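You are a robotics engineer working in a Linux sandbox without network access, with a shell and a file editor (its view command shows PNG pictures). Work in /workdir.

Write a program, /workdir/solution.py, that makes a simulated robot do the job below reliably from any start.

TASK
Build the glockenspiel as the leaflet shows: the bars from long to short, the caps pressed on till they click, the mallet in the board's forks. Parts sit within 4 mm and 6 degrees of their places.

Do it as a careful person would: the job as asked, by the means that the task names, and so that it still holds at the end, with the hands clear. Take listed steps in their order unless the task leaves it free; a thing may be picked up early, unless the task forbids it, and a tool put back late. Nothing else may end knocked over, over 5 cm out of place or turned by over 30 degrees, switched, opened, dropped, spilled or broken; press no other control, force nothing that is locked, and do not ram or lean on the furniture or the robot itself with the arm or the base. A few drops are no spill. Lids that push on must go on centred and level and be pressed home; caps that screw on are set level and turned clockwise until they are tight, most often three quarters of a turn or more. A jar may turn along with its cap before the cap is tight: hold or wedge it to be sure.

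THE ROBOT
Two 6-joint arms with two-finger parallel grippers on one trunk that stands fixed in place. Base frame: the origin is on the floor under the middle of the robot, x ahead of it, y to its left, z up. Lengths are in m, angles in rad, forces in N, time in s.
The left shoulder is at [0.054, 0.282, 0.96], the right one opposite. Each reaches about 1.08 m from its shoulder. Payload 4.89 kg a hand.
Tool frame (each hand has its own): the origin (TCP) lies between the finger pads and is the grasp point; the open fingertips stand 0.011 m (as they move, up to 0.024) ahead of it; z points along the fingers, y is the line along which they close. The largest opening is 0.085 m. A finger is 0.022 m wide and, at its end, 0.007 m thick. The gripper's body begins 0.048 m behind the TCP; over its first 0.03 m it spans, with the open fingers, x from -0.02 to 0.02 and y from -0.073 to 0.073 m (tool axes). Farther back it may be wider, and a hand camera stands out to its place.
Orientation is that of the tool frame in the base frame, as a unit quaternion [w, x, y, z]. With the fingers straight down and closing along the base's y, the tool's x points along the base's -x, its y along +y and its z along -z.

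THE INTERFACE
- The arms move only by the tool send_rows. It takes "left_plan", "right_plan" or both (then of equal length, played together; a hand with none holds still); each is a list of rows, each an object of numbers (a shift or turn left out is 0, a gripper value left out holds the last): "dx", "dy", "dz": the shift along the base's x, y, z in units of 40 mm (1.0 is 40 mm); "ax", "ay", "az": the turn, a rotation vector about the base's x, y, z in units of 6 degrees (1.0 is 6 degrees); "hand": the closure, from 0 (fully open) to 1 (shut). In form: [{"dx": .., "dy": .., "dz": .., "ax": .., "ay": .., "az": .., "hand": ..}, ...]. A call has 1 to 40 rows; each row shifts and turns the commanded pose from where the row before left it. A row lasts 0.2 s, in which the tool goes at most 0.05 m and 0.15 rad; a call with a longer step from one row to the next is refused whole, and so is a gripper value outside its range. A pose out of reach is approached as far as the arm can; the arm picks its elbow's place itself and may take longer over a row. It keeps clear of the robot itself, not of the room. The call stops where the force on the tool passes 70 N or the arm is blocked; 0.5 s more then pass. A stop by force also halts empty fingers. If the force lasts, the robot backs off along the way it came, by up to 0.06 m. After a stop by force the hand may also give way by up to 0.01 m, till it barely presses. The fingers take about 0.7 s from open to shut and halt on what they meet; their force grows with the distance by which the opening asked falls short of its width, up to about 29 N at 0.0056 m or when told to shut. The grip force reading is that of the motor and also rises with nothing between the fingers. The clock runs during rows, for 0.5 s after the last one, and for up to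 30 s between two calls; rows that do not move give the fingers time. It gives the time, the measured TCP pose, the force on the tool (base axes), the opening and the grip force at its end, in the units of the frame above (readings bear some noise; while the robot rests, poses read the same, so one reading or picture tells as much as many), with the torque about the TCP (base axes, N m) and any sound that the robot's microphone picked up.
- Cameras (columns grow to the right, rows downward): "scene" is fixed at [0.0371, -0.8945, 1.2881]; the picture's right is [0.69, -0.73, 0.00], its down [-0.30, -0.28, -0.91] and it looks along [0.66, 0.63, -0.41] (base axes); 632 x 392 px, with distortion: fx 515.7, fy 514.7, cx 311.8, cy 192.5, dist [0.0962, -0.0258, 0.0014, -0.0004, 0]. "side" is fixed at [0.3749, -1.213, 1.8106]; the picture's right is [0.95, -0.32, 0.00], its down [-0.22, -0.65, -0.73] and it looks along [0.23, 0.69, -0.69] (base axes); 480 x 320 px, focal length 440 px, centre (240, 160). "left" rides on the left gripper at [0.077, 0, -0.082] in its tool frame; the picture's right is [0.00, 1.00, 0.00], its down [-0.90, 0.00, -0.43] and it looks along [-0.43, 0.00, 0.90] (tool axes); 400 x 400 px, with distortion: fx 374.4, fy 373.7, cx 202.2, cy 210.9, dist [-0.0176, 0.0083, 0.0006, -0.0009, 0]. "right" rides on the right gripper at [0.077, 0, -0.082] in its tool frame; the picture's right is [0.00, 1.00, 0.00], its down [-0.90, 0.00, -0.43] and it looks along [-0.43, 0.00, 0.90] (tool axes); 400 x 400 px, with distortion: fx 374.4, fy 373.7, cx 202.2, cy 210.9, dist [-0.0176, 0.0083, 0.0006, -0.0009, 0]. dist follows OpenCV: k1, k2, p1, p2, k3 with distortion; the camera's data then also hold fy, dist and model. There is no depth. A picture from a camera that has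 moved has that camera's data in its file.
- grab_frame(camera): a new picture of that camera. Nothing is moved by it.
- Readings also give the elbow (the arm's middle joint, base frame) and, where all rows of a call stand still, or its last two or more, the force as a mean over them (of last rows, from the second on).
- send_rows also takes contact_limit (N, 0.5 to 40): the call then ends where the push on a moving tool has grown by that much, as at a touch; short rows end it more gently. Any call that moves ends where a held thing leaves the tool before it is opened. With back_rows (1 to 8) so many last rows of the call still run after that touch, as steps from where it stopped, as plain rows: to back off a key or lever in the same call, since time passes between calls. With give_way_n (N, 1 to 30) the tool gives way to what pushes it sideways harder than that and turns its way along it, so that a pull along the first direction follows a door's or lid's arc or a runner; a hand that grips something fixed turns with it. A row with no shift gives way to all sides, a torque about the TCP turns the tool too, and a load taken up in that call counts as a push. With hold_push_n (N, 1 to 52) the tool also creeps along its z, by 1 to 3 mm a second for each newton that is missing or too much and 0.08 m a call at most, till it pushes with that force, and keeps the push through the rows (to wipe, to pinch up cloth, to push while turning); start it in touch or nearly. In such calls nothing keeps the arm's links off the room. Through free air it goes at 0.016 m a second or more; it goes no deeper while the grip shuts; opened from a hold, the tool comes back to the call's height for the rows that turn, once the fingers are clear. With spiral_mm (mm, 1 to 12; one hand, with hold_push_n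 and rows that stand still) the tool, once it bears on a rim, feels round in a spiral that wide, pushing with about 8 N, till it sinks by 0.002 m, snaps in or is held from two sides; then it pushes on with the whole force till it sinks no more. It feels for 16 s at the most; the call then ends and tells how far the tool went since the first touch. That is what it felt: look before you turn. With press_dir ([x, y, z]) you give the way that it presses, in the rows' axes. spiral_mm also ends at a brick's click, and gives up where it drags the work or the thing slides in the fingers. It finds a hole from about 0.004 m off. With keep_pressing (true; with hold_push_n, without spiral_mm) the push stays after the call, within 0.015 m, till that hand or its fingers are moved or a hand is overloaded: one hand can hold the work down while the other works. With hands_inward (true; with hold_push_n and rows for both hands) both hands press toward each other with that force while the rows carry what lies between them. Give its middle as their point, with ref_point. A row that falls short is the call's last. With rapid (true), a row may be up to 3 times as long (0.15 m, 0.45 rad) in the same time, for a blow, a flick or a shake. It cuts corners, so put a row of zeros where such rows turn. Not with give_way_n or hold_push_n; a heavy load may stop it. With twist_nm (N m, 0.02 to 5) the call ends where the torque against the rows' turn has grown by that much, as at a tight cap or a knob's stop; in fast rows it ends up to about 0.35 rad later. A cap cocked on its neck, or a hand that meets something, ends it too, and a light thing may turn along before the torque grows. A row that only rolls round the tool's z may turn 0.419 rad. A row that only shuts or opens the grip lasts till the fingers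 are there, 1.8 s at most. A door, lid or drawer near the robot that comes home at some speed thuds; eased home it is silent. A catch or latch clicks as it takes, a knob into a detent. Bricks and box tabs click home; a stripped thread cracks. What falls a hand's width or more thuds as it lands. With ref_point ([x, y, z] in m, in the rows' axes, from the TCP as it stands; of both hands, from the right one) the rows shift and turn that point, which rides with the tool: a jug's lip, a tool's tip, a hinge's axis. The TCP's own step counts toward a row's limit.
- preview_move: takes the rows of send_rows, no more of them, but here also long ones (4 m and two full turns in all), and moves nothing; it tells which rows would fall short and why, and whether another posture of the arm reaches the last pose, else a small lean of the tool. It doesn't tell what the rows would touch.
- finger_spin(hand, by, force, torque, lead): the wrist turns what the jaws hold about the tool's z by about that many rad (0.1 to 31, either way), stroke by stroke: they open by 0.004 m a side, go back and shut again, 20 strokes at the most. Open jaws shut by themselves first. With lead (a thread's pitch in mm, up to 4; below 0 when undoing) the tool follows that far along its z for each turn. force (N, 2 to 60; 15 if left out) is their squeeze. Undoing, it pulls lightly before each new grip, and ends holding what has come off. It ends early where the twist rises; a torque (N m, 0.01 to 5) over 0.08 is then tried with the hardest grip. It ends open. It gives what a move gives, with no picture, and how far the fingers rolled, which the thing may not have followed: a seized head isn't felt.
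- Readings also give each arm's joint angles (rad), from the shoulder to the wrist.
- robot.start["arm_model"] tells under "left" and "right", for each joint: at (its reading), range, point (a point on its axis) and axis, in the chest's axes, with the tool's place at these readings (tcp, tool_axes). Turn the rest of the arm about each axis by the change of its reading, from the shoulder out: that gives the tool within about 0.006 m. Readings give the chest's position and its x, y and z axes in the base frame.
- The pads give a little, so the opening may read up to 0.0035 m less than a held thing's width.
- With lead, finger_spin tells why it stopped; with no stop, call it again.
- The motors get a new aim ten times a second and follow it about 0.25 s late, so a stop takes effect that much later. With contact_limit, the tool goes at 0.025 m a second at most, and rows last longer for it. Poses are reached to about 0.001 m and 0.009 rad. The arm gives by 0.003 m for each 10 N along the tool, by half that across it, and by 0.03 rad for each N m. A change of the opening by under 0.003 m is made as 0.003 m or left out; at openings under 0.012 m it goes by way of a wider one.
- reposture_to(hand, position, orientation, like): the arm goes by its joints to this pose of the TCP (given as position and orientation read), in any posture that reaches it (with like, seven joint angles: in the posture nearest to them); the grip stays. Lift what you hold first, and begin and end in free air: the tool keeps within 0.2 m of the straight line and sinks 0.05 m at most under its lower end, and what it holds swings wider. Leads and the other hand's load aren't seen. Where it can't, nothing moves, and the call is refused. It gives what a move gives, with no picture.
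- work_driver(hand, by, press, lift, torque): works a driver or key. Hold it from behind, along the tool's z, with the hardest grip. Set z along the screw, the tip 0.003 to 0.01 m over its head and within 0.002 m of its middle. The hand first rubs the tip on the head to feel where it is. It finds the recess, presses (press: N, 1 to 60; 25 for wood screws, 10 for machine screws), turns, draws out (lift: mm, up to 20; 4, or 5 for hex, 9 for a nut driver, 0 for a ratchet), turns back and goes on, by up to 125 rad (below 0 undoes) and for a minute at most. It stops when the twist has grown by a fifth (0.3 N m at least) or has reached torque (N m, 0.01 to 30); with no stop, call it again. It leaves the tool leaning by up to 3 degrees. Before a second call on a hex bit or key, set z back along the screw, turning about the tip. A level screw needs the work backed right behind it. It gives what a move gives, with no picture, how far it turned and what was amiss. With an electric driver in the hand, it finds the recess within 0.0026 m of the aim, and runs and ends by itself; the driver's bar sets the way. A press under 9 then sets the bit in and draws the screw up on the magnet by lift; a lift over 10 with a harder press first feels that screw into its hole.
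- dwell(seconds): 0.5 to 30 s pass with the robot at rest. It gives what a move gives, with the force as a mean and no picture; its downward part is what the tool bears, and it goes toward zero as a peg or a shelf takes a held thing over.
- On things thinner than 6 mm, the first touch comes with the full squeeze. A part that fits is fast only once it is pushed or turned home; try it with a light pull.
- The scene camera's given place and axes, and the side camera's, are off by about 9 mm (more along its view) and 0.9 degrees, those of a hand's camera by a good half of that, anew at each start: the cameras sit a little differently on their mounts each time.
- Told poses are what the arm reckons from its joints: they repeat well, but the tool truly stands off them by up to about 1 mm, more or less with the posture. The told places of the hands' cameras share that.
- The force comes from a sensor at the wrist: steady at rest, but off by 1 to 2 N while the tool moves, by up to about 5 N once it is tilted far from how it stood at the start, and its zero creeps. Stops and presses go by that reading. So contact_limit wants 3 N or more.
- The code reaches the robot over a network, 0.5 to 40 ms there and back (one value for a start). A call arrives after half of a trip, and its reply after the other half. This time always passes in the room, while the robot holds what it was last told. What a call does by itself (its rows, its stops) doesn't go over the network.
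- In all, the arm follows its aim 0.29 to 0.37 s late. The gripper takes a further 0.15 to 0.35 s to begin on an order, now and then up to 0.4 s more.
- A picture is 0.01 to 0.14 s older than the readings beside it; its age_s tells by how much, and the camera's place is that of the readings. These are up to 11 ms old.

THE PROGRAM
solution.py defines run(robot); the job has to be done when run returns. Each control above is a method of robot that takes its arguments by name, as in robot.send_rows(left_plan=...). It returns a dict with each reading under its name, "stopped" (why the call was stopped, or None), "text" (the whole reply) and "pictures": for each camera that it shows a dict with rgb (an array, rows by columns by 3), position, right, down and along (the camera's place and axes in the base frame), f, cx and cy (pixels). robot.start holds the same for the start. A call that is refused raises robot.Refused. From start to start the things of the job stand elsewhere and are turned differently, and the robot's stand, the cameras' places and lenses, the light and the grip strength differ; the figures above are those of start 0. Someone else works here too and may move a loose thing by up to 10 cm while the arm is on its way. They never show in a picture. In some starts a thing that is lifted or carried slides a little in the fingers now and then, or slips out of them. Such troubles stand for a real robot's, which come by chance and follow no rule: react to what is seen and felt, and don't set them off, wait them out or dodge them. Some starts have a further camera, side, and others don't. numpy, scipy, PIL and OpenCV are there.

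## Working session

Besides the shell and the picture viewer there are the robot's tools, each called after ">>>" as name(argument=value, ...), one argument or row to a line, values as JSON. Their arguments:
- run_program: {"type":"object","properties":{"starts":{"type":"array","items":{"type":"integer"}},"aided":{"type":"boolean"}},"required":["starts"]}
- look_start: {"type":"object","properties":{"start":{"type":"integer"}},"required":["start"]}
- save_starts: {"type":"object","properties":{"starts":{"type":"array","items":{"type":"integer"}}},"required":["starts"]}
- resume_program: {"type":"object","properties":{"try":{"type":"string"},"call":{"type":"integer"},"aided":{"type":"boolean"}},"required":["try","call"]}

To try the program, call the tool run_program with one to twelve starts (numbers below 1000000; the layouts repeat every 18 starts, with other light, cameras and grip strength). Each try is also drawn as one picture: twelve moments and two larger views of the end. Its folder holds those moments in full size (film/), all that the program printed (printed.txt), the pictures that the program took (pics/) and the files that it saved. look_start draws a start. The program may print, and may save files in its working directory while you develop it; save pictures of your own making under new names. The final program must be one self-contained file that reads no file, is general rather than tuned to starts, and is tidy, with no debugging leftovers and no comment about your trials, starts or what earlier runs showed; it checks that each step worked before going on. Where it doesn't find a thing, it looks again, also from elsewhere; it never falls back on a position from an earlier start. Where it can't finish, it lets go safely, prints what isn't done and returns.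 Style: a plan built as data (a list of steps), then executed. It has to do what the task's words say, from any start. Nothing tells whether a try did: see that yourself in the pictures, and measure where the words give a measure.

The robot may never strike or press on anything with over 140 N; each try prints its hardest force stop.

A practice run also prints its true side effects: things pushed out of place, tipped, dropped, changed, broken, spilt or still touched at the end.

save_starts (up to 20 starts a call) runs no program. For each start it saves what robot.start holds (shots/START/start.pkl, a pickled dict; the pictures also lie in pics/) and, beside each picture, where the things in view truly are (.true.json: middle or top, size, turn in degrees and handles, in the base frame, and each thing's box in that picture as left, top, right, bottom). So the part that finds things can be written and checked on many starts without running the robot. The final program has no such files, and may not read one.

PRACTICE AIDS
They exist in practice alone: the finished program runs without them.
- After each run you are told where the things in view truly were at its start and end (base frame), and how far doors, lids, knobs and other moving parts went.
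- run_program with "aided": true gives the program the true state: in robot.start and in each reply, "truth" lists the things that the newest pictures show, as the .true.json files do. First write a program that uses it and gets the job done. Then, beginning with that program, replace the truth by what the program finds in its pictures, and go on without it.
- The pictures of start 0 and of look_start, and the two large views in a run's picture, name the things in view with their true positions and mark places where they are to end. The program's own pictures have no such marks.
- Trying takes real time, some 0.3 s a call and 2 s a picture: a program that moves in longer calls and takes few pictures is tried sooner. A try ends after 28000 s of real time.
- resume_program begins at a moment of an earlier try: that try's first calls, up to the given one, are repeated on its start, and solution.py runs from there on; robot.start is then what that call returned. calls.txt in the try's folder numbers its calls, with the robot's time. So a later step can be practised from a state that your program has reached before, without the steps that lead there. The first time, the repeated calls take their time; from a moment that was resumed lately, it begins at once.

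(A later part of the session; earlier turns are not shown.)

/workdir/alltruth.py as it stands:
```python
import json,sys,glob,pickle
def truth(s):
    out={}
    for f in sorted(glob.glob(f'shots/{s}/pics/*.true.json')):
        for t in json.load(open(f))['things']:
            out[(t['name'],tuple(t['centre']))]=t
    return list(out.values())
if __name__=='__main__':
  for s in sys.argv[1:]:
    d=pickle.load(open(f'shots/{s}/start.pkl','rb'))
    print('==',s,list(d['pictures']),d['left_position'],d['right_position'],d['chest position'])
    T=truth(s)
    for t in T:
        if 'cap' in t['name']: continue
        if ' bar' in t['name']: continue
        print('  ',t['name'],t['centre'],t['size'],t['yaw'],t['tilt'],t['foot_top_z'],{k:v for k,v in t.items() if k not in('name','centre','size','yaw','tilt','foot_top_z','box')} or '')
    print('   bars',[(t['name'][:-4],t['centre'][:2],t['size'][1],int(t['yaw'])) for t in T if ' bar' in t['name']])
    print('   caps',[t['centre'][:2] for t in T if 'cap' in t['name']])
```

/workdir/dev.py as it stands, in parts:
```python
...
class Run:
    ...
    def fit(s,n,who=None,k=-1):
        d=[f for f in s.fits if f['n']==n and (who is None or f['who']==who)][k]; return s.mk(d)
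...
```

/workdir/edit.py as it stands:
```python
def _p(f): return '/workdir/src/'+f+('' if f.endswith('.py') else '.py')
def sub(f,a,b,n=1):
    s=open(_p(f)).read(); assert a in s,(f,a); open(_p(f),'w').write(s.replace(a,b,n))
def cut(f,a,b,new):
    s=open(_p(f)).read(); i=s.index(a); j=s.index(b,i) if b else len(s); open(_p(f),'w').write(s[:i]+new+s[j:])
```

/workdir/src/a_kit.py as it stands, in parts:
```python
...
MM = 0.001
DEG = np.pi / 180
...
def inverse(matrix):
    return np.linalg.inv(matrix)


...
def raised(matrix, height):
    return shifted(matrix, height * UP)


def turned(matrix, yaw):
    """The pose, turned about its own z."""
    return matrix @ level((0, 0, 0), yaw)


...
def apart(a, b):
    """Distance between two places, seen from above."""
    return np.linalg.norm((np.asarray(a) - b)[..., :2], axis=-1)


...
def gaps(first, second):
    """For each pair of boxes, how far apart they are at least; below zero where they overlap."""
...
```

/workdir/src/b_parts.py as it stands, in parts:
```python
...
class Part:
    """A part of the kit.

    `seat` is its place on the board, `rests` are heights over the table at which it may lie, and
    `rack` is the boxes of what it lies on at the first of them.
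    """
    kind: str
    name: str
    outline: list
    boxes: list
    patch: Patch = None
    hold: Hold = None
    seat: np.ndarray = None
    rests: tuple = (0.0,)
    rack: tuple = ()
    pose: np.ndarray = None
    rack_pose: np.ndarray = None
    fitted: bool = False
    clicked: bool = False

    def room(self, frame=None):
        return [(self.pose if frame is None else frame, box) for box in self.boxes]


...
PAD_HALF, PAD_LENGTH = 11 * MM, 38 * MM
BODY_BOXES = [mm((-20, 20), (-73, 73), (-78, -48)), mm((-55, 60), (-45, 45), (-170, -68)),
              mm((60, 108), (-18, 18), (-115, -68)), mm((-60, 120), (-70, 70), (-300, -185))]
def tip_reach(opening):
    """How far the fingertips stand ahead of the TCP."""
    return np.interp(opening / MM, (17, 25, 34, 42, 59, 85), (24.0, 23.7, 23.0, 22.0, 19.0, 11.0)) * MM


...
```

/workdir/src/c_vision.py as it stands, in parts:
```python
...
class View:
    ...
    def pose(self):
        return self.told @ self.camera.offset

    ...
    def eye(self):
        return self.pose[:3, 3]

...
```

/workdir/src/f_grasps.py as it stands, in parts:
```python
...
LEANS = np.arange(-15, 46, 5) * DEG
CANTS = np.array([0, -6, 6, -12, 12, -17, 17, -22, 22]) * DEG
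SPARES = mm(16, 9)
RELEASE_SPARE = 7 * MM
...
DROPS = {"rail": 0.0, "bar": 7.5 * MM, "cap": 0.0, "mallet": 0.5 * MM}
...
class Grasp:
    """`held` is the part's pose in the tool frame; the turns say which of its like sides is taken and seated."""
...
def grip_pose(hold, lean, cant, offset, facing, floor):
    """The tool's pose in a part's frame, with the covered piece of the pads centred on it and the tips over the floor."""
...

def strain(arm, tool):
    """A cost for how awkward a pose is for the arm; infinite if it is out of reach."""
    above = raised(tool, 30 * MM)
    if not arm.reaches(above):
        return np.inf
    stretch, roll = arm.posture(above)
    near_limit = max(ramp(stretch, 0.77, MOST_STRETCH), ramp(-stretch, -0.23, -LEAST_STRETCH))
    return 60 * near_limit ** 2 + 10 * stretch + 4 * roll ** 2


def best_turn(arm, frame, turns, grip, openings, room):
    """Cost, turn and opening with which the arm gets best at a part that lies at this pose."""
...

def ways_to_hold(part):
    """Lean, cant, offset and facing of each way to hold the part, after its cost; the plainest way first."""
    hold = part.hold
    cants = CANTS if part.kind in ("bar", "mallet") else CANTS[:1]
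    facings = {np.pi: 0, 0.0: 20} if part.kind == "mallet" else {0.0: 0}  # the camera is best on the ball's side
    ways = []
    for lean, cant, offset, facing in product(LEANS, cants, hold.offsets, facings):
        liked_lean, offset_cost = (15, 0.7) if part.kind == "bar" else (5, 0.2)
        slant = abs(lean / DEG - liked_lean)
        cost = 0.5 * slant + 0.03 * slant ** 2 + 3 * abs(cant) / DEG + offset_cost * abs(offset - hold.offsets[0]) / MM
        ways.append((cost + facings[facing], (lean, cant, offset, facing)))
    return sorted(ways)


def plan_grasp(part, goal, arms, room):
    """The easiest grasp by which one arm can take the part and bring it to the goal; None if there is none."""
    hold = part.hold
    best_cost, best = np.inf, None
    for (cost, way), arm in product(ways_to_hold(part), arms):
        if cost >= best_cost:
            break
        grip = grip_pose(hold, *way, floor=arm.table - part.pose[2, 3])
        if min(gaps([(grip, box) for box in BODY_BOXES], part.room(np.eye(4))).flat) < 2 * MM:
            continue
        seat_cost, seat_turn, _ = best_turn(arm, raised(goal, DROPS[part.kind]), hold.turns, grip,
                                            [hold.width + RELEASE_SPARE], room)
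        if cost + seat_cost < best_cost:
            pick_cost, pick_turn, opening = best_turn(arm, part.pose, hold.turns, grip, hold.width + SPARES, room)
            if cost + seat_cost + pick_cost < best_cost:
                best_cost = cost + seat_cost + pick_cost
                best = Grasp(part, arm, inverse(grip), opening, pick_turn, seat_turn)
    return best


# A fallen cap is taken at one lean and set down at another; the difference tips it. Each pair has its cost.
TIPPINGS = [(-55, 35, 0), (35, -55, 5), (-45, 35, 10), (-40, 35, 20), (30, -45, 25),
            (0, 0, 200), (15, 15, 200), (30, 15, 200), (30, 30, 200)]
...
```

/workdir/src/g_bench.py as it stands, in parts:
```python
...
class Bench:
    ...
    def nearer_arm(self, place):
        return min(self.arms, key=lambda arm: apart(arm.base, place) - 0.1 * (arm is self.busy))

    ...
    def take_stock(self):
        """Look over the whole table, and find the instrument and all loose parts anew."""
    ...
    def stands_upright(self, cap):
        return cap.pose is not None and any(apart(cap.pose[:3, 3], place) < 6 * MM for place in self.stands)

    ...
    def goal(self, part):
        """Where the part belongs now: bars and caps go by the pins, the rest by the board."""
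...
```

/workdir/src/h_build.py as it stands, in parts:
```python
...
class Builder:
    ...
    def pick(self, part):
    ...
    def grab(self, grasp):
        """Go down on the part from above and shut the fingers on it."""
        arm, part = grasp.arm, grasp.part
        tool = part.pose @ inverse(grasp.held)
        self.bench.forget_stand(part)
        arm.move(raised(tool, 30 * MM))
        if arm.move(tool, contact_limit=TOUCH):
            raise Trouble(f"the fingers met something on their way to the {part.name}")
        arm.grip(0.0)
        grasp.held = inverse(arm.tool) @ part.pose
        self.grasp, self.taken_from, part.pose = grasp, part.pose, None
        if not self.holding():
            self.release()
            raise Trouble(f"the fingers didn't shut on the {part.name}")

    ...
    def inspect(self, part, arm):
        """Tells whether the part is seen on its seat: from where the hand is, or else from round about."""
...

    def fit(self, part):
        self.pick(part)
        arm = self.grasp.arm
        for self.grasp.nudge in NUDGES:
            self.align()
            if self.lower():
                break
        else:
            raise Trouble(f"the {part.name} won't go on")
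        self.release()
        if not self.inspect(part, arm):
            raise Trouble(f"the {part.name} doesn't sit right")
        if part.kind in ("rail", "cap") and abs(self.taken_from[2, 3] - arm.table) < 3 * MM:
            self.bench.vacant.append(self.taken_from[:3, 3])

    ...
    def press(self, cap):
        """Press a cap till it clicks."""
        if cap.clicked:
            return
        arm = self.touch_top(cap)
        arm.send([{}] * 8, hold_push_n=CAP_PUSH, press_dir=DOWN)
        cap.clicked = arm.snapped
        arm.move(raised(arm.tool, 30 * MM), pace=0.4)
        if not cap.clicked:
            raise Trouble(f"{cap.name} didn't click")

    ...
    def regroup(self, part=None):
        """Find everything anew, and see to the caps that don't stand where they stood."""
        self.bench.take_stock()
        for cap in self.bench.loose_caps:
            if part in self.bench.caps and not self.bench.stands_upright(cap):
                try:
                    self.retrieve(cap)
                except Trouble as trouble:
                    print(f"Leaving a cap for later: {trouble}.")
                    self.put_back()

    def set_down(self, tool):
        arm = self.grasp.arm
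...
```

```bash
cd /workdir && cat src/c_vision.py src/d_finding.py
```

```text
# ---------------------------------------------------------------- pictures

# Hue (degrees), its half range, and the saturations over which a pixel comes to count as that colour.
COLOURS = {
    "red": (-2, 13, 0.25, 0.45), "orange": (22, 9, 0.45, 0.62), "yellow": (54, 13, 0.12, 0.28),
    "green": (130, 28, 0.18, 0.32), "teal": (180, 18, 0.2, 0.38), "blue": (222, 16, 0.28, 0.45),
    "purple": (273, 18, 0.18, 0.32), "pink": (318, 29, 0.07, 0.17), "wood": (36, 19, 0.12, 0.27),
}


def ramp(values, low, high):
    return np.clip((values - low) / (high - low), 0, 1)


def grey_balance(pictures):
    """Channel gains that make the greyish parts of these pictures grey."""
    pixels = np.vstack([picture["rgb"][::3, ::3].reshape(-1, 3) for picture in pictures]).astype(np.float32)
    pixels = pixels[(pixels.min(1) > 50) & (pixels.max(1) < 245)]
    gains = np.ones(3, np.float32)
    for limit in (0.25, 0.15, 0.1):
        scaled = pixels * gains
        grey = pixels[np.ptp(scaled, axis=1) < limit * scaled.max(1)]
        if len(grey):
            middle = np.median(grey / grey.mean(1, keepdims=True), axis=0)
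            gains = 1 / middle
    return gains


@dataclass
class Camera:
    """What is learnt about a camera: its true pose relative to the told one, and its colour cast."""
    offset: np.ndarray = field(default_factory=pose)
    gains: np.ndarray = field(default_factory=lambda: np.ones(3, np.float32))


class View:
    """A picture. `free` masks the pixels that nothing close to the lens hides."""

    def __init__(self, picture, camera):
        self.picture, self.camera = picture, camera
        self.told = told_pose(picture)
        self.focal = np.array([picture["f"], picture.get("fy", picture["f"])])
        self.middle = np.array([picture["cx"], picture["cy"]])
        self.dist = picture.get("dist", np.zeros(5))
        self.free = np.ones(picture["rgb"].shape[:2], np.float32)
        self.cues = {}

    @property
    def pose(self):
        return self.told @ self.camera.offset

    @property
    def eye(self):
        return self.pose[:3, 3]

    def project(self, points):
        """Pixels of points in the base frame; far outside the picture for those not ahead of the lens."""
        local = apply(inverse(self.pose), points)
        flat = np.clip(local[..., :2] / np.maximum(local[..., 2:], 1e-4), -1.2, 1.2)
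        x, y = flat[..., 0], flat[..., 1]
        k1, k2, p1, p2, k3 = self.dist
        r2 = x * x + y * y
        radial = 1 + r2 * (k1 + r2 * (k2 + r2 * k3))
        bent = np.stack([x * radial + 2 * p1 * x * y + p2 * (r2 + 2 * x * x),
                         y * radial + p1 * (r2 + 2 * y * y) + 2 * p2 * x * y], -1)
        return bent * self.focal + self.middle

    def rays(self, pixels):
        """Directions in the base frame along which these pixels look."""
        flat = (pixels - self.middle) / self.focal
        flat /= 1 + self.dist[0] * np.sum(flat ** 2, axis=1, keepdims=True)
        return unit(np.c_[flat, np.ones(len(flat))]) @ self.pose[:3, :3].T

    def behind(self, room):
        """This view, less the pixels that these boxes hide."""
        rows, columns = self.free.shape
        pixels = np.stack(np.meshgrid(np.arange(0.5, columns, 2), np.arange(0.5, rows, 2)), -1)
        mask = hidden(self.eye + self.rays(pixels.reshape(-1, 2)), self.eye, room).reshape(pixels.shape[:2])
        view = copy(self)
        view.free = self.free * (1 - cv2.resize(cv2.dilate(np.uint8(mask), np.ones((3, 3))), (columns, rows)))
        return view

    @cached_property
    def rgb(self):
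        return np.float32(self.picture["rgb"]) / 255 * self.camera.gains

    @cached_property
    def linear(self):
        """The picture in linear light, in which blurred edges keep their places."""
        return self.rgb ** 2.2

    @cached_property
    def hsv(self):
        levelled = np.minimum(self.rgb, self.camera.gains.min())  # what is overexposed has no colour cast
        return cv2.split(cv2.cvtColor(cv2.GaussianBlur(levelled, (0, 0), 0.7), cv2.COLOR_RGB2HSV))

    @cached_property
    def gradient(self):
        """How fast the logarithm of each colour changes, along the rows and the columns."""
        image = np.log(cv2.GaussianBlur(self.rgb, (0, 0), 0.9) + 0.05)
        return [cv2.Sobel(image, -1, *order) / 8 for order in ((1, 0), (0, 1))]

    def cue(self, name):
        """An image that is higher inside an edge of this kind than outside it."""
        if name not in self.cues:
            hue, saturation, value = self.hsv
            if name in COLOURS:
                middle, half, low, high = COLOURS[name]
                off = np.abs((hue - middle + 180) % 360 - 180)
                image = ramp(half - off, -4, 4) * ramp(saturation, low, high) * ramp(value, 0.04, 0.1)
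            elif name.startswith("not "):
                image = 1 - self.cue(name[4:])
            elif name == "warm":
                red, _, blue = cv2.split(cv2.GaussianBlur(self.rgb, (0, 0), 0.7) + 0.02)
                image = 2.5 * np.log(red / blue)
            elif name == "black":
                shade = value / (cv2.medianBlur(np.uint8(np.clip(value, 0, 1) * 255), 61) / 255 + 0.01)
                image = ramp(-shade, -0.8, -0.3) * ramp(-saturation * shade, -0.27, -0.17)
            else:
                image = -1.5 * np.log(value + 0.04)
            self.cues[name] = image.astype(np.float32)
        return self.cues[name]


def told_pose(picture):
    matrix = pose(picture["position"])
    matrix[:3, :3] = Rotation.from_matrix(np.array([picture[k] for k in ("right", "down", "along")]).T).as_matrix()
    return matrix


def sample(image, pixels):
    """The image's values at a two-dimensional array of pixels; 0 outside it."""
    return cv2.remap(image, pixels.astype(np.float32), None, cv2.INTER_LINEAR)


# ---------------------------------------------------------------- fitting outlines to pictures

def find_edges(view, pixels, normals, cue, reach):
    """How far out along each normal the edge lies (pixels), whether one is there, and whether it could be seen."""
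    steps = np.arange(-reach - 2, reach + 2.01, 0.5)
    track = pixels[:, None] + steps[None, :, None] * normals[:, None]
    sideways = normals[:, None, ::-1] * (1, -1)

    def profile(image):
        return sum(sample(image, track + k * sideways) for k in (-1, 0, 1)) / 3

    colour, inside, clear = profile(view.linear), profile(view.cue(cue)), sample(view.free, track) > 0.99
    change = np.linalg.norm(colour[:, 2:] - colour[:, :-2], axis=2)
    strength = change[:, 3:-3]
    contrast, drop = 3.5 * strength / (colour.mean(2)[:, 4:-4] + 0.02), inside[:, 1:-7] - inside[:, 7:-1]
    if cue == "any":
        drop = contrast
    elif cue in COLOURS and reach <= 5:  # the edge stays where glare washes the colour out, or the ground shares it
        own = np.maximum(inside, ramp(colour.min(2), 0.25, 0.4))[:, 1:-7]
        drop = np.maximum(drop, own * np.minimum(contrast, 0.6))
    steps = steps[4:-4]
    usable = clear[:, :-8] & clear[:, 8:]
    score = usable * np.clip(drop, 0, 1) * strength ** 0.3 * np.exp(-0.5 * (steps / reach) ** 2)
    rows, best = np.arange(len(pixels)), score.argmax(1)
    around = np.arange(-2, 3)
    weights = change[rows[:, None], best[:, None] + 3 + around] ** 3 + 1e-9
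    offset = steps[best] + 0.5 * weights @ around / weights.sum(1)
    visible = usable[:, len(steps) // 2]
    return offset, visible & (drop[rows, best] > 0.25) & (score[rows, best] > 0), visible


@dataclass
class Sighting:
    """The edges of one outline that were found in one view."""
    points: np.ndarray
    normals: np.ndarray
    pixels: np.ndarray
    weights: np.ndarray
    visible: float

    def misses(self, view, frame):
        return np.sum((self.pixels - view.project(apply(frame, self.points))) * self.normals, axis=1)

    def hits(self, view, frame):
        """The weights of the edges that lie on the outline, within about a pixel or half a millimetre."""
        half_mm = 0.5 * MM * view.focal[0] / np.linalg.norm(apply(frame, self.points) - view.eye, axis=1)
        return self.weights[np.abs(self.misses(view, frame)) < np.maximum(1.2, half_mm)]

    def slopes(self, view, frame):
        """How the outline moves across its edges with small moves of the part and of the camera."""
        places = apply(frame, self.points)
        at = view.project(places)
        slope = np.stack([np.sum((view.project(places + 1e-5 * axis) - at) * self.normals, axis=1)
                          for axis in np.eye(3)], axis=1) / 1e-5
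        by_part, by_camera = slope @ frame[:3, :3], -slope @ view.pose[:3, :3]
        return (np.c_[by_part, np.cross(self.points, by_part)],
                np.c_[by_camera, np.cross(apply(inverse(view.pose), places), by_camera)])


def sight(view, outline, frame, reach):
    """Seek the outline's edges within `reach` pixels; those with no cue of their own only from close by."""
    eye = apply(inverse(frame), view.eye)
    by_cue = {}
    for shape in outline:
        for *edge, cue in shape.edges(eye):
            if len(edge[0]) and (cue != "any" or reach <= 5):
                by_cue.setdefault(cue, []).append(edge)
    found, visible_weight = [(np.zeros((0, 3)), np.zeros((0, 2)), np.zeros((0, 2)), np.zeros(0))], 0
    for cue, edges in by_cue.items():
        points, directions, outwards = (np.vstack(column) for column in zip(*edges))
        pixels = view.project(apply(frame, points))
        along = view.project(apply(frame, points + 1e-4 * directions)) - pixels
        outward = view.project(apply(frame, points + 1e-4 * outwards)) - pixels
        normals = unit(along)[:, ::-1] * (1, -1)
        normals *= np.sign(np.sum(normals * outward, axis=1))[:, None]
        offset, there, visible = find_edges(view, pixels, normals, cue, reach)
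        weights = np.minimum(1, np.linalg.norm(along, axis=1) * EDGE_STEP / 1e-4 / 5)
        found.append([column[there] for column in (points, normals, pixels + offset[:, None] * normals, weights)])
        visible_weight += weights[visible].sum()
    return Sighting(*(np.concatenate(column) for column in zip(*found)), visible_weight)


def slack(shift, turn):
    """How far a pose may be off along and about its own axes (one standard deviation; mm and degrees)."""
    return np.r_[mm(*shift), np.multiply(turn, DEG)]


def difference(guess, actual):
    between = inverse(guess) @ actual
    return np.r_[between[:3, 3], turn_of(between)]


@dataclass(eq=False)
class Fit:
    """An outline whose pose is to be measured in some views. With a parent, the guess is in the parent's frame."""
    outline: list
    guess: np.ndarray
    slack: np.ndarray
    views: list
    parent: "Fit" = None
    pose: np.ndarray = None
    count: int = 0
    found: float = 0.0
    visible: float = 0.0

    @property
    def expected(self):
        return self.parent.pose @ self.guess if self.parent else self.guess

    @property
    def off(self):
        return difference(self.expected, self.pose)

    @property
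    def support(self):
        """The share of the visible outline along which an edge was found."""
        return self.found / max(1e-9, self.visible)

    def good(self, support=0.72, count=15):
        return self.support >= support and self.count >= count


def in_frame(frame):
    """The matrix that tells a small shift and turn in the axes of this frame."""
    back = inverse(frame)
    return np.block([[back[:3, :3], np.cross(back[:3, 3], back[:3, :3].T).T], [np.zeros((3, 3)), back[:3, :3]]])


CAMERA_SLACK = slack((5, 5, 5), (0.6, 0.6, 0.6))


def solve(fits, reaches=(8, 5, 3, 2), camera=None):
    """Fit the poses, and with them the camera's offset if a camera is given, by robust least squares."""
    size = 6 * len(fits) + 6
    columns = dict(zip([*fits, None], np.arange(size).reshape(-1, 6)))

    def add(misses, weights, slopes):
        chosen, slope = np.concatenate([columns[fit] for fit in slopes]), np.hstack(list(slopes.values()))
        normal[np.ix_(chosen, chosen)] += slope.T @ (slope * weights[:, None])
        pull[chosen] += slope.T @ (weights * misses)

    for fit in fits:
        fit.pose = fit.expected if fit.pose is None else fit.pose
        fit.count = fit.found = fit.visible = 0
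    for reach in reaches:
        seen = [(fit, view, sight(view, fit.outline, fit.pose, reach)) for fit in fits for view in fit.views]
        for scale in (reach, reach / 2, reach / 3):
            normal, pull = np.zeros((size, size)), np.zeros(size)
            if camera:
                add(-difference(np.eye(4), camera.offset), CAMERA_SLACK ** -2, {None: np.eye(6)})
            else:
                add(np.zeros(6), np.full(6, 1e18), {None: np.eye(6)})
            for fit in fits:
                add(-fit.off, fit.slack ** -2, {fit: np.eye(6), **({fit.parent: -in_frame(fit.guess)} if fit.parent else {})})
            for fit, view, sighting in seen:
                if len(sighting.points):
                    misses = sighting.misses(view, fit.pose)
                    add(misses, sighting.weights / (1 + (misses / scale) ** 2) ** 2,
                        dict(zip((fit, None), sighting.slopes(view, fit.pose))))
            steps = np.linalg.solve(normal, pull).reshape(-1, 2, 3)
            for fit, step in zip(fits, steps):
                fit.pose = fit.pose @ pose(*step)
            if camera:
                camera.offset = camera.offset @ pose(*steps[-1])
    for fit, view, sighting in seen:
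        hits = sighting.hits(view, fit.pose)
        fit.count, fit.found, fit.visible = fit.count + len(hits), fit.found + hits.sum(), fit.visible + sighting.visible
    return fits


def measure(outline, guess, spread, views, reaches=(8, 5, 3, 2)):
    return solve([Fit(outline, guess, spread, views)], reaches)[0]


# ---------------------------------------------------------------- finding parts

def top_view(views, cue, centre, reach, cell):
    """A level grid round `centre`, and the cue on it as the views show it; near views count most."""
    ticks = np.arange(-reach, reach, cell)
    grid = centre + np.stack([*np.meshgrid(ticks, ticks), np.zeros((len(ticks),) * 2)], -1)
    total, weight = np.zeros((2, *grid.shape[:2]), np.float32)
    for view in views:
        pixels = view.project(grid)
        share = sample(view.free, pixels) / np.sum((grid - view.eye) ** 2, axis=-1) ** 3
        total += share * sample(view.cue(cue), pixels)
        weight += share
    return grid, total / np.maximum(weight, 1e-3)


def stencil(patch, yaw, cell):
    """Weights that take the mean over a rim round a patch from the mean over the patch."""
    rim = max(6 * MM, patch.width / 12)
    count = int(np.hypot(patch.length / 2 + rim, patch.width / 2 + rim) / cell) + 2
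    x, y = np.meshgrid(*[np.arange(-count, count + 1) * cell] * 2)
    along, across = x * np.cos(yaw) + y * np.sin(yaw), y * np.cos(yaw) - x * np.sin(yaw)
    if patch.length == patch.width:
        beyond = np.hypot(x, y) - patch.width / 2
    else:
        beyond = np.maximum(np.abs(along) - patch.length / 2, np.abs(across) - patch.width / 2)
    inner, outer = ramp(-beyond, -cell / 2, cell / 2), (beyond > rim / 3) * (beyond < rim * 4 / 3)
    return np.float32(inner / inner.sum() - outer / outer.sum())


def spot(patch, views, centre, reach, most=3, least=0.25):
    """The poses round `centre`, at its height, at which the patch shows best in the views."""
    cell = np.clip(reach / 230, 1.5 * MM, 3 * MM) if patch.width < 0.1 else 4 * MM
    grid, image = top_view(views, patch.colour, centre + patch.height * UP, reach, cell)
    best, best_yaw = np.full(image.shape, -1, np.float32), np.zeros(image.shape)
    for yaw in np.arange(0, np.pi, 4 * DEG) if patch.length > patch.width else [0.0]:
        score = cv2.filter2D(image, -1, stencil(patch, yaw, cell), borderType=cv2.BORDER_CONSTANT)
        best_yaw[score > best] = yaw
        best = np.maximum(best, score)
    poses = []
    while len(poses) < most and best.max() > least:
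        peak = np.unravel_index(best.argmax(), best.shape)
        poses.append(level(grid[peak] - patch.height * UP, best_yaw[peak]))
        best[apart(grid, grid[peak]) < max(patch.width, patch.length / 4)] = -1
    return poses


def match(outline, frame, views):
    """Score (0 to 1) and pose for that level shift of the outline which lays it best on edges of any kind.

    The views may disagree by a millimetre or two.
    """
    ticks = np.arange(-14, 14.1, 0.5) * MM
    shifts = np.stack([*np.meshgrid(ticks, ticks), np.zeros((len(ticks),) * 2)], -1)
    total, count = np.zeros(shifts.shape[:2], np.float32), 0
    for view in views:
        score = np.zeros_like(total)
        for points, directions, _, _ in (edge for shape in outline for edge in shape.edges(apply(inverse(frame), view.eye))):
            if len(points):
                pixels = view.project(apply(frame, points) + shifts.reshape(-1, 1, 3))
                along = unit(view.project(apply(frame, points + 1e-4 * directions)) - view.project(apply(frame, points)))
                by_x, by_y = (sample(image, pixels) for image in view.gradient)
                across, lengthwise = (np.linalg.norm(by_x * x[:, None] + by_y * y[:, None], axis=2)
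                                      for x, y in ((along[:, 1], -along[:, 0]), along.T))
                score += ramp(across - 1.5 * lengthwise, 0, 0.08).sum(1).reshape(score.shape)
                count += len(points)
        total += cv2.blur(cv2.dilate(score, cv2.getStructuringElement(cv2.MORPH_ELLIPSE, (9, 9))), (3, 3))
    return total.max() / max(count, 45), shifted(frame, shifts[total >= 0.99 * total.max()].mean(0))


def showing(views, place, most=3):
    """The nearest of the views that have this place in their picture, or nearly; all from one camera."""
    views = [view for view in views if np.all(np.abs(view.project(place) - view.middle) < 1.1 * view.middle)]
    views.sort(key=lambda view: np.linalg.norm(view.eye - place) + np.abs(view.project(place) - view.middle).max() / 3000)
    return [view for view in views if view.camera is views[0].camera][:most]


def aim_stick(fit, swing, tilt=0.0):
    """Swing and tilt a mallet's fit about its ball, by up to so much, to where the stick's two flanks show best.

    A ball with no stick to be seen loses its support.
    """
    turns = [(0, pitch, yaw) for yaw in np.arange(-swing, swing, DEG / 4) for pitch in np.arange(-tilt, tilt + 1e-6, DEG / 2)]
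    ball, ahead = apply(fit.pose, BALL), Rotation.from_rotvec(turns).apply((1, 0, 0))[:, None] @ fit.pose[:3, :3].T
    axis = ball - np.arange(14, 192, 3)[:, None] * MM * ahead
    score = np.zeros(len(turns))
    for view in fit.views:
        aside = unit(np.cross(ahead, view.eye - ball))
        step = max(0.5 * MM, np.linalg.norm(view.eye - ball) / view.focal[0])
        image = np.log(cv2.GaussianBlur(view.rgb, (0, 0), 0.6) + 0.03)
        contrast = 1.0
        for side in (-1, 1):
            inner, outer = (sample(image, view.project(axis + side * (STICK_RADIUS + out) * aside)) for out in (-step, step))
            contrast *= np.sqrt(np.minimum(np.linalg.norm(cv2.blur(outer - inner, (7, 1)), axis=2), 0.4))
        wood_or_glare = np.maximum(view.cue("wood"), ramp(view.rgb.min(2), 0.8, 0.9))
        score += np.mean(sample(wood_or_glare * view.free, view.project(axis)) * contrast, axis=1) / len(fit.views)
    best = np.argmax(score * (1 - 0.12 * np.linalg.norm(turns, axis=1) / swing))
    fit.pose = fit.pose @ pose(BALL, turns[best]) @ pose(-BALL)
    fit.found *= ramp(score[best], 0.02, 0.08)


def hole_end(cap_pose, views):
    """A cap's pose with its hole at the right end, going by the end that the views show better."""
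    def facings(frame):
        return [max(1e-9, -unit(apply(inverse(frame), view.eye))[2] - 0.25) for view in views]

    def darkness(radius):
        ring = apply(shown, arc(0, radius, "dark")[0])
        return np.average([sample(view.cue("dark"), view.project(ring)[None]).mean() for view in views], weights=facings(shown))

    other, shown = sorted((cap_pose, tipped(cap_pose, np.pi)), key=lambda frame: sum(facings(frame)))
    return shown if darkness(MM) - darkness(3.8 * MM) > 0.3 else other


def forks_ahead(board, views):
    """The board's pose, turned half round if its forks are on the other side."""
    def roughness(frame):
        places = apply(frame, mm(*[[(x + dx, FORK_Y + dy, BOARD_TOP) for dx, dy in product(range(-11, 12), repeat=2)]
                                   for x in (-FORK_X, FORK_X)]))
        values = []
        for view in views:
            pixels = view.project(places)
            clear = sample(view.free, pixels).min(1) > 0.5
            values += list(sample(view.cue("dark"), pixels).std(1)[clear])
        return np.median(values) if values else 0.0

    return max((turned(board, turn) for turn in HALF_TURNS), key=roughness)


def standing_points(first, second):
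    """Places of the marks that two views have in common."""
    sift = cv2.SIFT_create(contrastThreshold=0.02)
    marks = [sift.detectAndCompute(cv2.resize(view.picture["rgb"], None, fx=2, fy=2, interpolation=cv2.INTER_CUBIC), None)
             for view in (first, second)]
    if min(len(points) for points, _ in marks) < 10:
        return np.zeros((0, 3))
    pairs = [(a.queryIdx, a.trainIdx) for a, b in cv2.BFMatcher().knnMatch(marks[0][1], marks[1][1], k=2)
             if a.distance < 0.75 * b.distance]
    rays = [view.rays(np.array([points[pair[k]].pt for pair in pairs]).reshape(-1, 2) / 2 - 0.25)
            for k, (view, (points, _)) in enumerate(zip((first, second), marks))]
    across, base = np.cross(*rays), second.eye - first.eye
    depth = np.sum(np.cross(base, rays[1]) * across, axis=1) / np.sum(across ** 2, axis=1)
    sound = (np.abs(unit(across) @ base) < 3 * MM) & (depth > 0.2) & (depth < 1.0)
    return (first.eye + depth[:, None] * rays[0])[sound]


def leaflet_room(points, table):
    """The room of the sheet on which most of these points lie, down to the table."""
    points = points[points[:, 2] > table + 30 * MM]
    if len(points) < 20:
        return []
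    triples = points[np.random.default_rng(0).integers(len(points), size=(200, 3))]
    normals = unit(np.cross(triples[:, 1] - triples[:, 0], triples[:, 2] - triples[:, 0]))
    near = np.abs(np.einsum("tpk,tk->tp", points - triples[:, :1], normals)) < 5 * MM
    sheet = points[near[(near.sum(1) * normals.any(1)).argmax()]]
    normal = np.linalg.svd(sheet - sheet.mean(0), full_matrices=False)[2][2]
    normal *= -np.sign(normal @ (sheet.mean(0) * (1, 1, 0)))
    across = unit(np.cross(UP, normal))
    frame = pose(sheet.mean(0))
    frame[:3, :3] = np.c_[across, np.cross(normal, across), normal]
    low, high = (np.percentile(apply(inverse(frame), sheet), share, axis=0) for share in (0.5, 99.5))
    foot = (table - frame[2, 3]) / frame[2, 1]
    margin = 20 * MM
    return [(frame, np.array([(low[0] - margin, high[0] + margin), (foot - 0.05, high[1] + margin), (-0.1, 2 * MM)]))]
```

```bash
cd /workdir && cp -r src src_bak_ctx5 && python3 - <<'E'
from edit import *
# --- parts that have been in the hand
sub('b_parts',"    fitted: bool = False\n","    handled: bool = False\n    fitted: bool = False\n")
sub('h_build',"        self.grasp, self.taken_from, part.pose = grasp, part.pose, None\n","        self.grasp, self.taken_from, part.pose, part.handled = grasp, part.pose, None, True\n")
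sub('h_build','''    def fit(self, part):
        self.pick(part)
''','''    def fit(self, part):
        if part.fitted:
            return
        self.pick(part)
''')
sub('h_build','''        """Press a cap till it clicks."""
        if cap.clicked:
''','''        """Press a cap till it clicks."""
        self.fit(cap)
        if cap.clicked:
''')
sub('h_build','''        """Find everything anew, and see to the caps that don't stand where they stood."""
        self.bench.take_stock()
        for cap in self.bench.loose_caps:
            if part in self.bench.caps and not self.bench.stands_upright(cap):
''','''        """Find everything anew, and see to the caps that don't stand where they stood.

        A part that left the hand near its seat is looked for there first.
        """
        bench = self.bench
        if part and part.handled and apart(self.left_at, bench.goal(part)[:3, 3]) < 80 * MM:
            self.inspect(part, bench.nearer_arm(self.left_at))
        bench.take_stock()
        for cap in bench.loose_caps:
            if part in bench.caps and not bench.stands_upright(cap):
''')
# --- nothing else between the pads
sub('f_grasps','''def strain(arm, tool):''','''def pinches(tool, width, room):
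    """Tells whether the fingers, shutting to this width, would take hold of something in the room."""
    jaws = np.array([(-PAD_HALF, PAD_HALF), (-width / 2 - 4 * MM, width / 2 + 4 * MM), (0, tip_reach(width))])
    return gaps([(tool, jaws)], room).min() < 0


def strain(arm, tool):''')
cut('f_grasps','def ways_to_hold','# A fallen cap is taken','''def ways_to_hold(part):
    """Each way to hold the part, the plainest first: its cost, whether it is shallow, and lean, cant, offset, facing."""
    hold, thin = part.hold, part.kind in ("bar", "mallet")
    cants, depths = (CANTS, (False, True)) if thin else (CANTS[:1], (False,))
    facings = {np.pi: 0, 0.0: 20} if part.kind == "mallet" else {0.0: 0}  # the camera is best on the ball's side
    liked_lean, offset_cost = (15, 0.7) if part.kind == "bar" else (5, 0.2)
    ways = []
    for shallow, lean, cant, offset, facing in product(depths, LEANS, cants, hold.offsets, facings):
        slant = abs(lean / DEG - liked_lean)
        cost = 0.5 * slant + 0.03 * slant ** 2 + 3 * abs(cant) / DEG + offset_cost * abs(offset - hold.offsets[0]) / MM
        ways.append((cost + facings[facing] + 50 * shallow, shallow, (lean, cant, offset, facing)))
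    return sorted(ways)


def plan_grasp(part, goal, arms, room):
    """The easiest grasp by which one arm can take the part and bring it to the goal; None if there is none."""
    hold = part.hold
    best_cost, best = np.inf, None
    for (cost, shallow, way), arm in product(ways_to_hold(part), arms):
        if cost >= best_cost:
            break
        grip = grip_pose(hold, *way, floor=part.boxes[0][2, 0] if shallow else arm.table - part.pose[2, 3])
        if min(gaps([(grip, box) for box in BODY_BOXES], part.room(np.eye(4))).flat) < 2 * MM:
            continue
        seat_cost, seat_turn, _ = best_turn(arm, raised(goal, DROPS[part.kind]), hold.turns, grip,
                                            [hold.width + RELEASE_SPARE], room)
        if cost + seat_cost < best_cost:
            turns = [turn for turn in hold.turns if not pinches(turned(part.pose, turn) @ grip, hold.width, room)]
            pick_cost, pick_turn, opening = best_turn(arm, part.pose, turns, grip, hold.width + SPARES, room)
            if cost + seat_cost + pick_cost < best_cost:
                best_cost = cost + seat_cost + pick_cost
                best = Grasp(part, arm, inverse(grip), opening, pick_turn, seat_turn)
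    return best


''')
E
cat tplan.py; cat d_log.py; cat d_drop2.py; cat retrack.py; cat dev.py
```

```text
from dev import *
from alltruth import truth
class FR:
    def __init__(s,n): s.start=pickle.load(open(f'/workdir/shots/{n}/start.pkl','rb'))
def bench_of(n):
    b=Bench(FR(n)); T=truth(n); caps=iter(b.caps)
    for t in T:
        nm=t['name'].replace('felted ','').replace('glockenspiel ',''); yaw=np.radians(t['yaw'])
        if nm=='board': b.board.pose=level((*t['centre'][:2],0.72),yaw)
        elif nm=='pin cap':
            c=next(caps,None)
            if c: c.pose=level((*t['centre'][:2],0.72))
        else:
            p=[p for p in b.parts if p.name==nm]
            if not p: continue
            p=p[0]; p.pose=level((*t['centre'][:2],0.72+p.rests[0]),yaw+(np.pi/2 if p.kind=='bar' else 0)); p.rack_pose=p.pose
    return b
def desc(g,goal):
    if g is None: return 'NONE'
    T=inverse(g.held); s1=g.arm.posture(raised(turned(g.part.pose,g.pick_turn)@T,.03)); s2=g.arm.posture(raised(turned(goal,g.seat_turn)@T,.03))
    return '%s L%.0f C%.0f x%.0f s%.0f/%.0f r%.0f/%.0f'%(g.arm.side[0],np.degrees(np.arcsin(-T[2,0])),np.degrees(np.arcsin(T[2,1])),T[0,3]*1000,s1[0]*1000,s2[0]*1000,np.degrees(s1[1]),np.degrees(s2[1]))+(' away' if g.part.kind=='mallet' and T[0,0]<0 else '')
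if __name__=='__main__':
  kinds=sys.argv[1].split(',')
  for n in map(int,sys.argv[2:] or range(18)):
    b=bench_of(n); out=[]
    for p in b.parts:
        goal=b.goal(p)
        if p.kind in kinds and p.pose is not None: out.append(p.name.split()[0]+' '+desc(plan_grasp(p,goal,b.arms,b.room(without=p)),goal))
        p.pose,p.fitted=goal,True
    print(n,' | '.join(out))
# ---- dev recorder
import zlib as _zl, pickle as _pk, time as _tm, traceback as _tb, sys as _sys
_LOG=open('log.txt','w'); _REC=[]; _N=[0]; _VIEWS=[]; _WATCH=set(); _SEEN={}
def _l(*a): print(*a,file=_LOG,flush=True)
def _f(T): return '(%.1f %.1f %.1f|y%.1f t%.1f)'%(*(T[:3,3]*1000),np.degrees(yaw_of(T)),np.degrees(tilt_of(T)))
def _d(d): return '(%.2f %.2f %.2f|%.2f %.2f %.2f)'%(*(d[:3]*1000),*np.degrees(d[3:]))
def _who():
    f=_sys._getframe(2)
    while f.f_code.co_name in('send','move','grip'): f=f.f_back
    return f.f_code.co_name
class _Rec:
    def __init__(s,r): s._r=r; s.start=r.start; s.Refused=r.Refused
    def __getattr__(s,n):
        def call(**k):
            r=getattr(s._r,n)(**k); _N[0]+=1
            for c,p in (r.get('pictures') or {}).items(): p['call']=_N[0]
            q=dict(r); q['pictures']={c:{a:b for a,b in p.items() if a!='rgb'} for c,p in (r.get('pictures') or {}).items()}
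            _REC.append((n,k,q))
            for t in (r.get('truth') or []):
                if any(w in t['name'].replace('felted ','') for w in _WATCH) and _SEEN.get(t['name'])!=(t['centre'],t['tilt']) and (t['name']!='pin cap' or t['tilt']>5):
                    _SEEN[t['name']]=(t['centre'],t['tilt']); _l('   truth #%d'%_N[0],t['name'],t['centre'],'yaw',t['yaw'],'tilt',t['tilt'])
            if n!='grab_frame' and n!='preview_move':
                h='left' if 'left_plan' in k or k.get('hand')=='left' else 'right'; rows=k.get(h+'_plan',[])
                o={a:b for a,b in k.items() if 'plan' not in a}
                ex={a:b for a,b in r.items() if not a.startswith(("left_","right_","chest")) and "joints allow" not in a and "stopped" not in a and a not in('text','pictures','stopped','time_s','truth')}
                _l('   #%d %s %s n%d'%(_N[0],_who(),h[0],len(rows)),o or '','t%.0f'%r['time_s'],np.round(np.array(r[h+'_position'])*1000,1),'F',r[h+'_contact_force'],'w%.1f'%(r[h+'_width']*1000),(r['stopped'] or '').split('): ')[-1][:30],str(ex or '')[:200],('TEXT '+r['text'][:60]+' .. '+r['text'][-150:]).replace(chr(10),'|') if 'hold_push_n' in k and 'VERB' in globals() else '')
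            return r
        return call
def _ser(o): return [(type(x).__name__,{k:(_ser(v) if k=='outline' else _pack(v) if k=='hiders' else v) for k,v in x.__dict__.items()}) for x in o]
def _pack(h): return (np.float32([a for a,b in h]),np.float32([b for a,b in h]))
_solve=solve
def solve(fits,*a,**k):
    _solve(fits,*a,**k); fr=_sys._getframe(1)
    while fr.f_code.co_name in('measure','measure_loose','fit_among_others','<listcomp>','<genexpr>'): fr=fr.f_back
    who=fr.f_code.co_name; p=fr.f_locals.get('part') or fr.f_locals.get('cap'); f=fits[0]; name=getattr(p,'name','')
    if who not in('candidates','examine') or f.support>0.55: _VIEWS.append(dict(who=who,n=_N[0],name=name,outline=_ser(f.outline),guess=f.guess,pose=f.pose,slack=f.slack,sup=f.support,count=f.count,kids=[(_ser(g.outline),g.pose) for g in fits[1:]],views=[(v.picture.get('call'),v.camera.offset,v.camera.gains,_zl.compress(np.packbits(v.free>0.5).tobytes())) for v in f.views]))
    calls=[v.picture.get('call') for v in f.views]
    if who=='track':
        _l('  track',len(fits),calls,_f(f.pose),'d',_d(f.off),'sup %.2f'%(sum(g.found for g in fits)/max(1,sum(g.visible for g in fits))))
        for q,g in fr.f_locals['fits'].items():
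            if q in fr.f_locals['doubted']: _l('  seated',q.name,calls,_d(g.off),'sup %.2f n%d'%(g.support,g.count))
    elif who not in('candidates','examine') or f.support>0.55: _l('  fit',who,name,calls,_f(f.pose),'d',_d(f.off),'sup %.2f n%d'%(f.support,f.count))
    if len(a)>1: _l('  camera',_d(difference(np.eye(4),a[1].offset)),a[1].gains)
    return fits
_pg=plan_grasp
def plan_grasp(part,*a,**k):
    t=_tm.process_time(); g=_pg(part,*a,**k)
    if g is None: _l('plan',part.name,'NONE',_f(part.pose))
    else:
        T=inverse(g.held); _l('plan',part.name,_f(part.pose),g.arm.side,'lean %.0f cant %.0f'%(np.degrees(np.arcsin(-T[2,0])),np.degrees(np.arcsin(T[2,1]))),'x %.0f open %.0f turns %.0f %.0f'%(T[0,3]*1000,g.opening*1000,np.degrees(g.pick_turn),np.degrees(g.seat_turn)),'%.1fs'%(_tm.process_time()-t))
    return g
_ti=Trouble.__init__
def _tinit(s,*a): _l('TROUBLE #%d'%_N[0],*a); _ti(s,*a)
Trouble.__init__=_tinit
_STATES={}; _co=carry_out
def carry_out(step,builder):
    b=builder.bench
    _STATES[step.words]=dict(n=_N[0],parts=[(p.pose,p.fitted,p.clicked,p.rack_pose) for p in [b.board]+b.parts],arms=[(a.camera.offset,a.camera.gains,a.table,a.base,a.mount) for a in b.arms],leaflet=b.leaflet,vacant=list(b.vacant),stands=list(b.stands),busy=b.arms.index(b.busy) if b.busy else None)
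    _l('STEP',step.words,'after #%d'%_N[0]); return _co(step,builder)
_run=run
def run(robot):
    t=_tm.time()
    w=_Rec(robot)
    try: _run(w)
    except BaseException: _l(_tb.format_exc()); print(_tb.format_exc()[-400:])
    finally:
        st=dict(w.start)
        _pk.dump((st,_REC),open('rec.pkl','wb')); _pk.dump(_VIEWS,open('fits.pkl','wb')); _pk.dump(_STATES,open('states.pkl','wb')); _l('real %.0f cpu %.0f'%(_tm.time()-t,_tm.process_time()))

_pt=plan_tipping
def plan_tipping(cap,*a,**k):
    t=_tm.process_time(); r=_pt(cap,*a,**k)
    if r is None: _l('tipping NONE',_f(cap.pose)); return None
    g,drop=r; T=cap.pose@inverse(g.held)
    _l('tipping',_f(cap.pose),np.round(cap.pose[:3,2],2),g.arm.side,'pick',_f(T),'drop',_f(drop),'->',_f(drop@g.held),'%.1fs'%(_tm.process_time()-t)); return g,drop
_he=hole_end
def hole_end(p,v):
    q=_he(p,v); _l('hole_end',_f(q),np.round(q[:3,2],2)); return q

_ex=Bench.examine; _ma=match; _SC=[]
def match(*a):
    r=_ma(*a); _SC.append(r[0]); return r
def _examine(b,cap):
    _SC.clear(); p=cap.pose; r=_ex(b,cap); _l('examined #%d'%_N[0],_f(p),'%.2f'%max(_SC),r); return r
Bench.examine=_examine
_wo=way_out
def way_out(m,r):
    s=_wo(m,r); _l('way_out',np.round(m*1000),np.round(s*1000)); return s
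CHANCE={'rail':0.5,'bar':0.4,'mallet':1.0,'cap':0}
_DONE=set(); _RNG=[]
_al=Builder.align
def _align(s):
    g=s.grasp; b=s.bench
    if not _RNG: _RNG.append(np.random.default_rng(int(abs(b.board.pose[0,3]*1e7))))
    rng=_RNG[0]; _WATCH.clear()
    if g.part.name in _DONE or rng.random()>CHANCE[g.part.kind]: _DONE.add(g.part.name); return _al(s)
    _DONE.add(g.part.name); share=rng.choice([0,0.25,0.5,0.7,0.85,1.0])
    goal=b.aloft(s.seat(50*MM)@inverse(g.held),g.load); T=between(b.aloft(g.arm.tool,g.load),goal,share)
    b.travel(g.arm,T,g.load); _l('DROP #%d'%_N[0],g.part.name,share,_f(g.pose))
    g.arm.grip(g.part.hold.width+0.004); g.arm.grip(0.0); _WATCH.add(g.part.name); g.arm.look(); raise Trouble('it slipped out of the fingers')
Builder.align=_align
_mp2=make_plan
def make_plan(*a): return [s for s in _mp2(*a) if 'cap' not in s.words and 'check' not in s.words]
from dev import *
class FR:
    def __init__(s,st): s.start=st
def bench_at(R,n):
    """bench in the state of the step in which call n lies"""
    S=pickle.load(open(R.dir+'/states.pkl','rb')); st=max((s for s in S.values() if s['n']<n),key=lambda s:s['n'])
    b=Bench(FR(R.start))
    for p,(po,fi,cl,ra) in zip([b.board]+b.parts,st['parts']): p.pose,p.fitted,p.clicked,p.rack_pose=po,fi,cl,ra
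    for a,(off,g,t,base,m) in zip(b.arms,st['arms']): a.camera.offset,a.camera.gains,a.table=off,g,t
    b.leaflet=st['leaflet']; b.vacant=st['vacant']; b.stands=st['stands']; return b
def prepared(R,d):
    b=bench_at(R,d['n']); f=R.mk(d,False); side=[k for k in R.rec[d['n']-1][2]['pictures']]
    b.busy=b.arms[0 if side==['left'] else 1]
    b.board.pose=d['guess']
    for p,(o,po) in zip(b.parts,d['kids']): p.pose,p.fitted=po,True
    return b,f.views
import zlib,glob,pickle,json,os,sys
import numpy as np,cv2
exec(compile(''.join(open(f).read() for f in sorted(glob.glob('/workdir/src/*.py'))),'joined','exec'))
MOUNT=np.eye(4); MOUNT[:3,:3]=Rotation.from_matrix(np.array([[0,1,0],[-0.903,0,-0.43],[-0.43,0,0.903]]).T).as_matrix(); MOUNT[:3,3]=[0.077,0,-0.082]
def mkview(d,cam,w=0.085): return View(d,cam).behind([(told_pose(d)@inverse(MOUNT),b) for b in finger_boxes(w)])
def draw(view,items,sc=3,mask=False,reach=2,crop=None):
    im=cv2.resize(np.ascontiguousarray(view.picture['rgb']),None,fx=sc,fy=sc,interpolation=cv2.INTER_CUBIC)
    f=lambda p:tuple(int(round(x)) for x in np.clip((p+0.5)*sc-0.5,-5000,5000))
    fr=view.free
    if mask:
        cs,_=cv2.findContours(cv2.resize((fr<0.5).astype(np.uint8),None,fx=sc,fy=sc,interpolation=cv2.INTER_NEAREST),cv2.RETR_LIST,cv2.CHAIN_APPROX_SIMPLE); cv2.drawContours(im,cs,-1,(0,255,255),1)
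    for ol,fp in items:
        eye=apply(inverse(fp),view.eye)
        for s in ol:
            for P,T,N,c in s.edges(eye):
                for a,b in zip(view.project(apply(fp,P-T*0.0005)),view.project(apply(fp,P+T*0.0005))): cv2.line(im,f(a),f(b),(0,255,0),1)
        if reach:
            for p in sight(view,ol,fp,reach).pixels: cv2.circle(im,f(p),1,(255,0,255),-1)
    if crop is not None:
        x0,y0,x1,y1=[int(c*sc) for c in crop]; im=im[y0:y1,x0:x1]
    return im
def save(ims,cols,out='/workdir/v/a.png'):
    h=max(i.shape[0] for i in ims);w=max(i.shape[1] for i in ims)
    W=np.zeros((h*((len(ims)+cols-1)//cols),w*cols,3),np.uint8)
    for k,i in enumerate(ims): W[(k//cols)*h:(k//cols)*h+i.shape[0],(k%cols)*w:(k%cols)*w+i.shape[1]]=i
    cv2.imwrite(out,W[...,::-1])
def fmt(T): return '(%.1f %.1f %.1f | yaw %.2f tilt %.2f)'%(*(T[:3,3]*1000),np.degrees(yaw_of(T)),np.degrees(tilt_of(T)))
def fd(d): return '(%.2f %.2f %.2f | %.2f %.2f %.2f)'%(*(d[:3]*1000),*np.degrees(d[3:]))

def deser(o): return [globals()[n](**{k:(deser(v) if k=='outline' else list(zip(*v)) if k=='hiders' else v) for k,v in d.items()}) for n,d in o]
class Run:
    def __init__(s,name):
        s.dir=sorted(glob.glob('/workdir/runs/%s*'%name))[0]; s.start,s.rec=pickle.load(open(s.dir+'/rec.pkl','rb'))
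        s.fits=pickle.load(open(s.dir+'/fits.pkl','rb')) if os.path.exists(s.dir+'/fits.pkl') else []
        ps=sorted([f for f in glob.glob(s.dir+'/pics/*.png') if not os.path.basename(f).startswith('000_')],key=lambda f:int(os.path.basename(f).split('_')[0]))
        gs=[i+1 for i,c in enumerate(s.rec) if c[2]['pictures']]; s.png=dict(zip(gs,ps[-len(gs):]))
    def reply(s,n):
        r=dict(s.rec[n-1][2]); r['pictures']={c:dict(p,rgb=cv2.imread(s.png[n])[...,::-1].copy()) for c,p in r['pictures'].items()}; return r
    def pic(s,n): return list(s.reply(n)['pictures'].values())[0]
    def fit(s,n,who=None,k=-1):
        d=[f for f in s.fits if f['n']==n and (who is None or f['who']==who)][k]; return s.mk(d)
    def mk(s,d,ol=True):
        vs=[]
        for c,off,g,fr in d['views']:
            v=View(s.pic(c),Camera(off,g)); v.free=np.unpackbits(np.frombuffer(zlib.decompress(fr),np.uint8))[:v.free.size].reshape(v.free.shape).astype(np.float32); vs.append(v)
        f=Fit(deser(d['outline']) if ol else None,d['guess'],d['slack'],vs,None,d['pose'],d['count'],d['count'],d['count']/max(d['sup'],1e-3))
        f.kids=[(deser(o),p) for o,p in d.get('kids',[])]; return f
class Fake:
    Refused=KeyError
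    def __init__(s,run): s.run=run; s.n=0; s.start=run.start
    def __getattr__(s,name):
        def call(**k):
            s.n+=1
            if s.n>len(s.run.rec) or s.run.rec[s.n-1][0]!=name: raise StopIteration('replay diverged at %d'%s.n)
            return s.run.reply(s.n)
        return call
@dataclass
class Disc:
    centre: tuple
    radius: float
    cue: str = "dark"
    def edges(self, eye): yield arc(np.array(self.centre), self.radius, self.cue)
```

```bash
cd /workdir && (time python3 tplan.py rail,bar,cap,mallet > v/plan_new.txt) 2>&1 | grep real; mv src src_new; mv src_bak_ctx5 src; python3 tplan.py rail,bar,cap,mallet > v/plan_old.txt; mv src src_bak_ctx5; mv src_new src; python3 - <<'E'
for a,b in zip(open('/workdir/v/plan_old.txt'),open('/workdir/v/plan_new.txt')):
    for x,y in zip(a.strip().split(' | '),b.strip().split(' | ')):
        if x!=y: print(a.split()[0],x,'->',y)
E
grep -c NONE v/plan_new.txt; df -h /workdir | tail -1; du -sh runs
```

```text
real	0m41.159s
0
/dev/vda        252G  2.9G   79G   4% /
1.4G	runs
```

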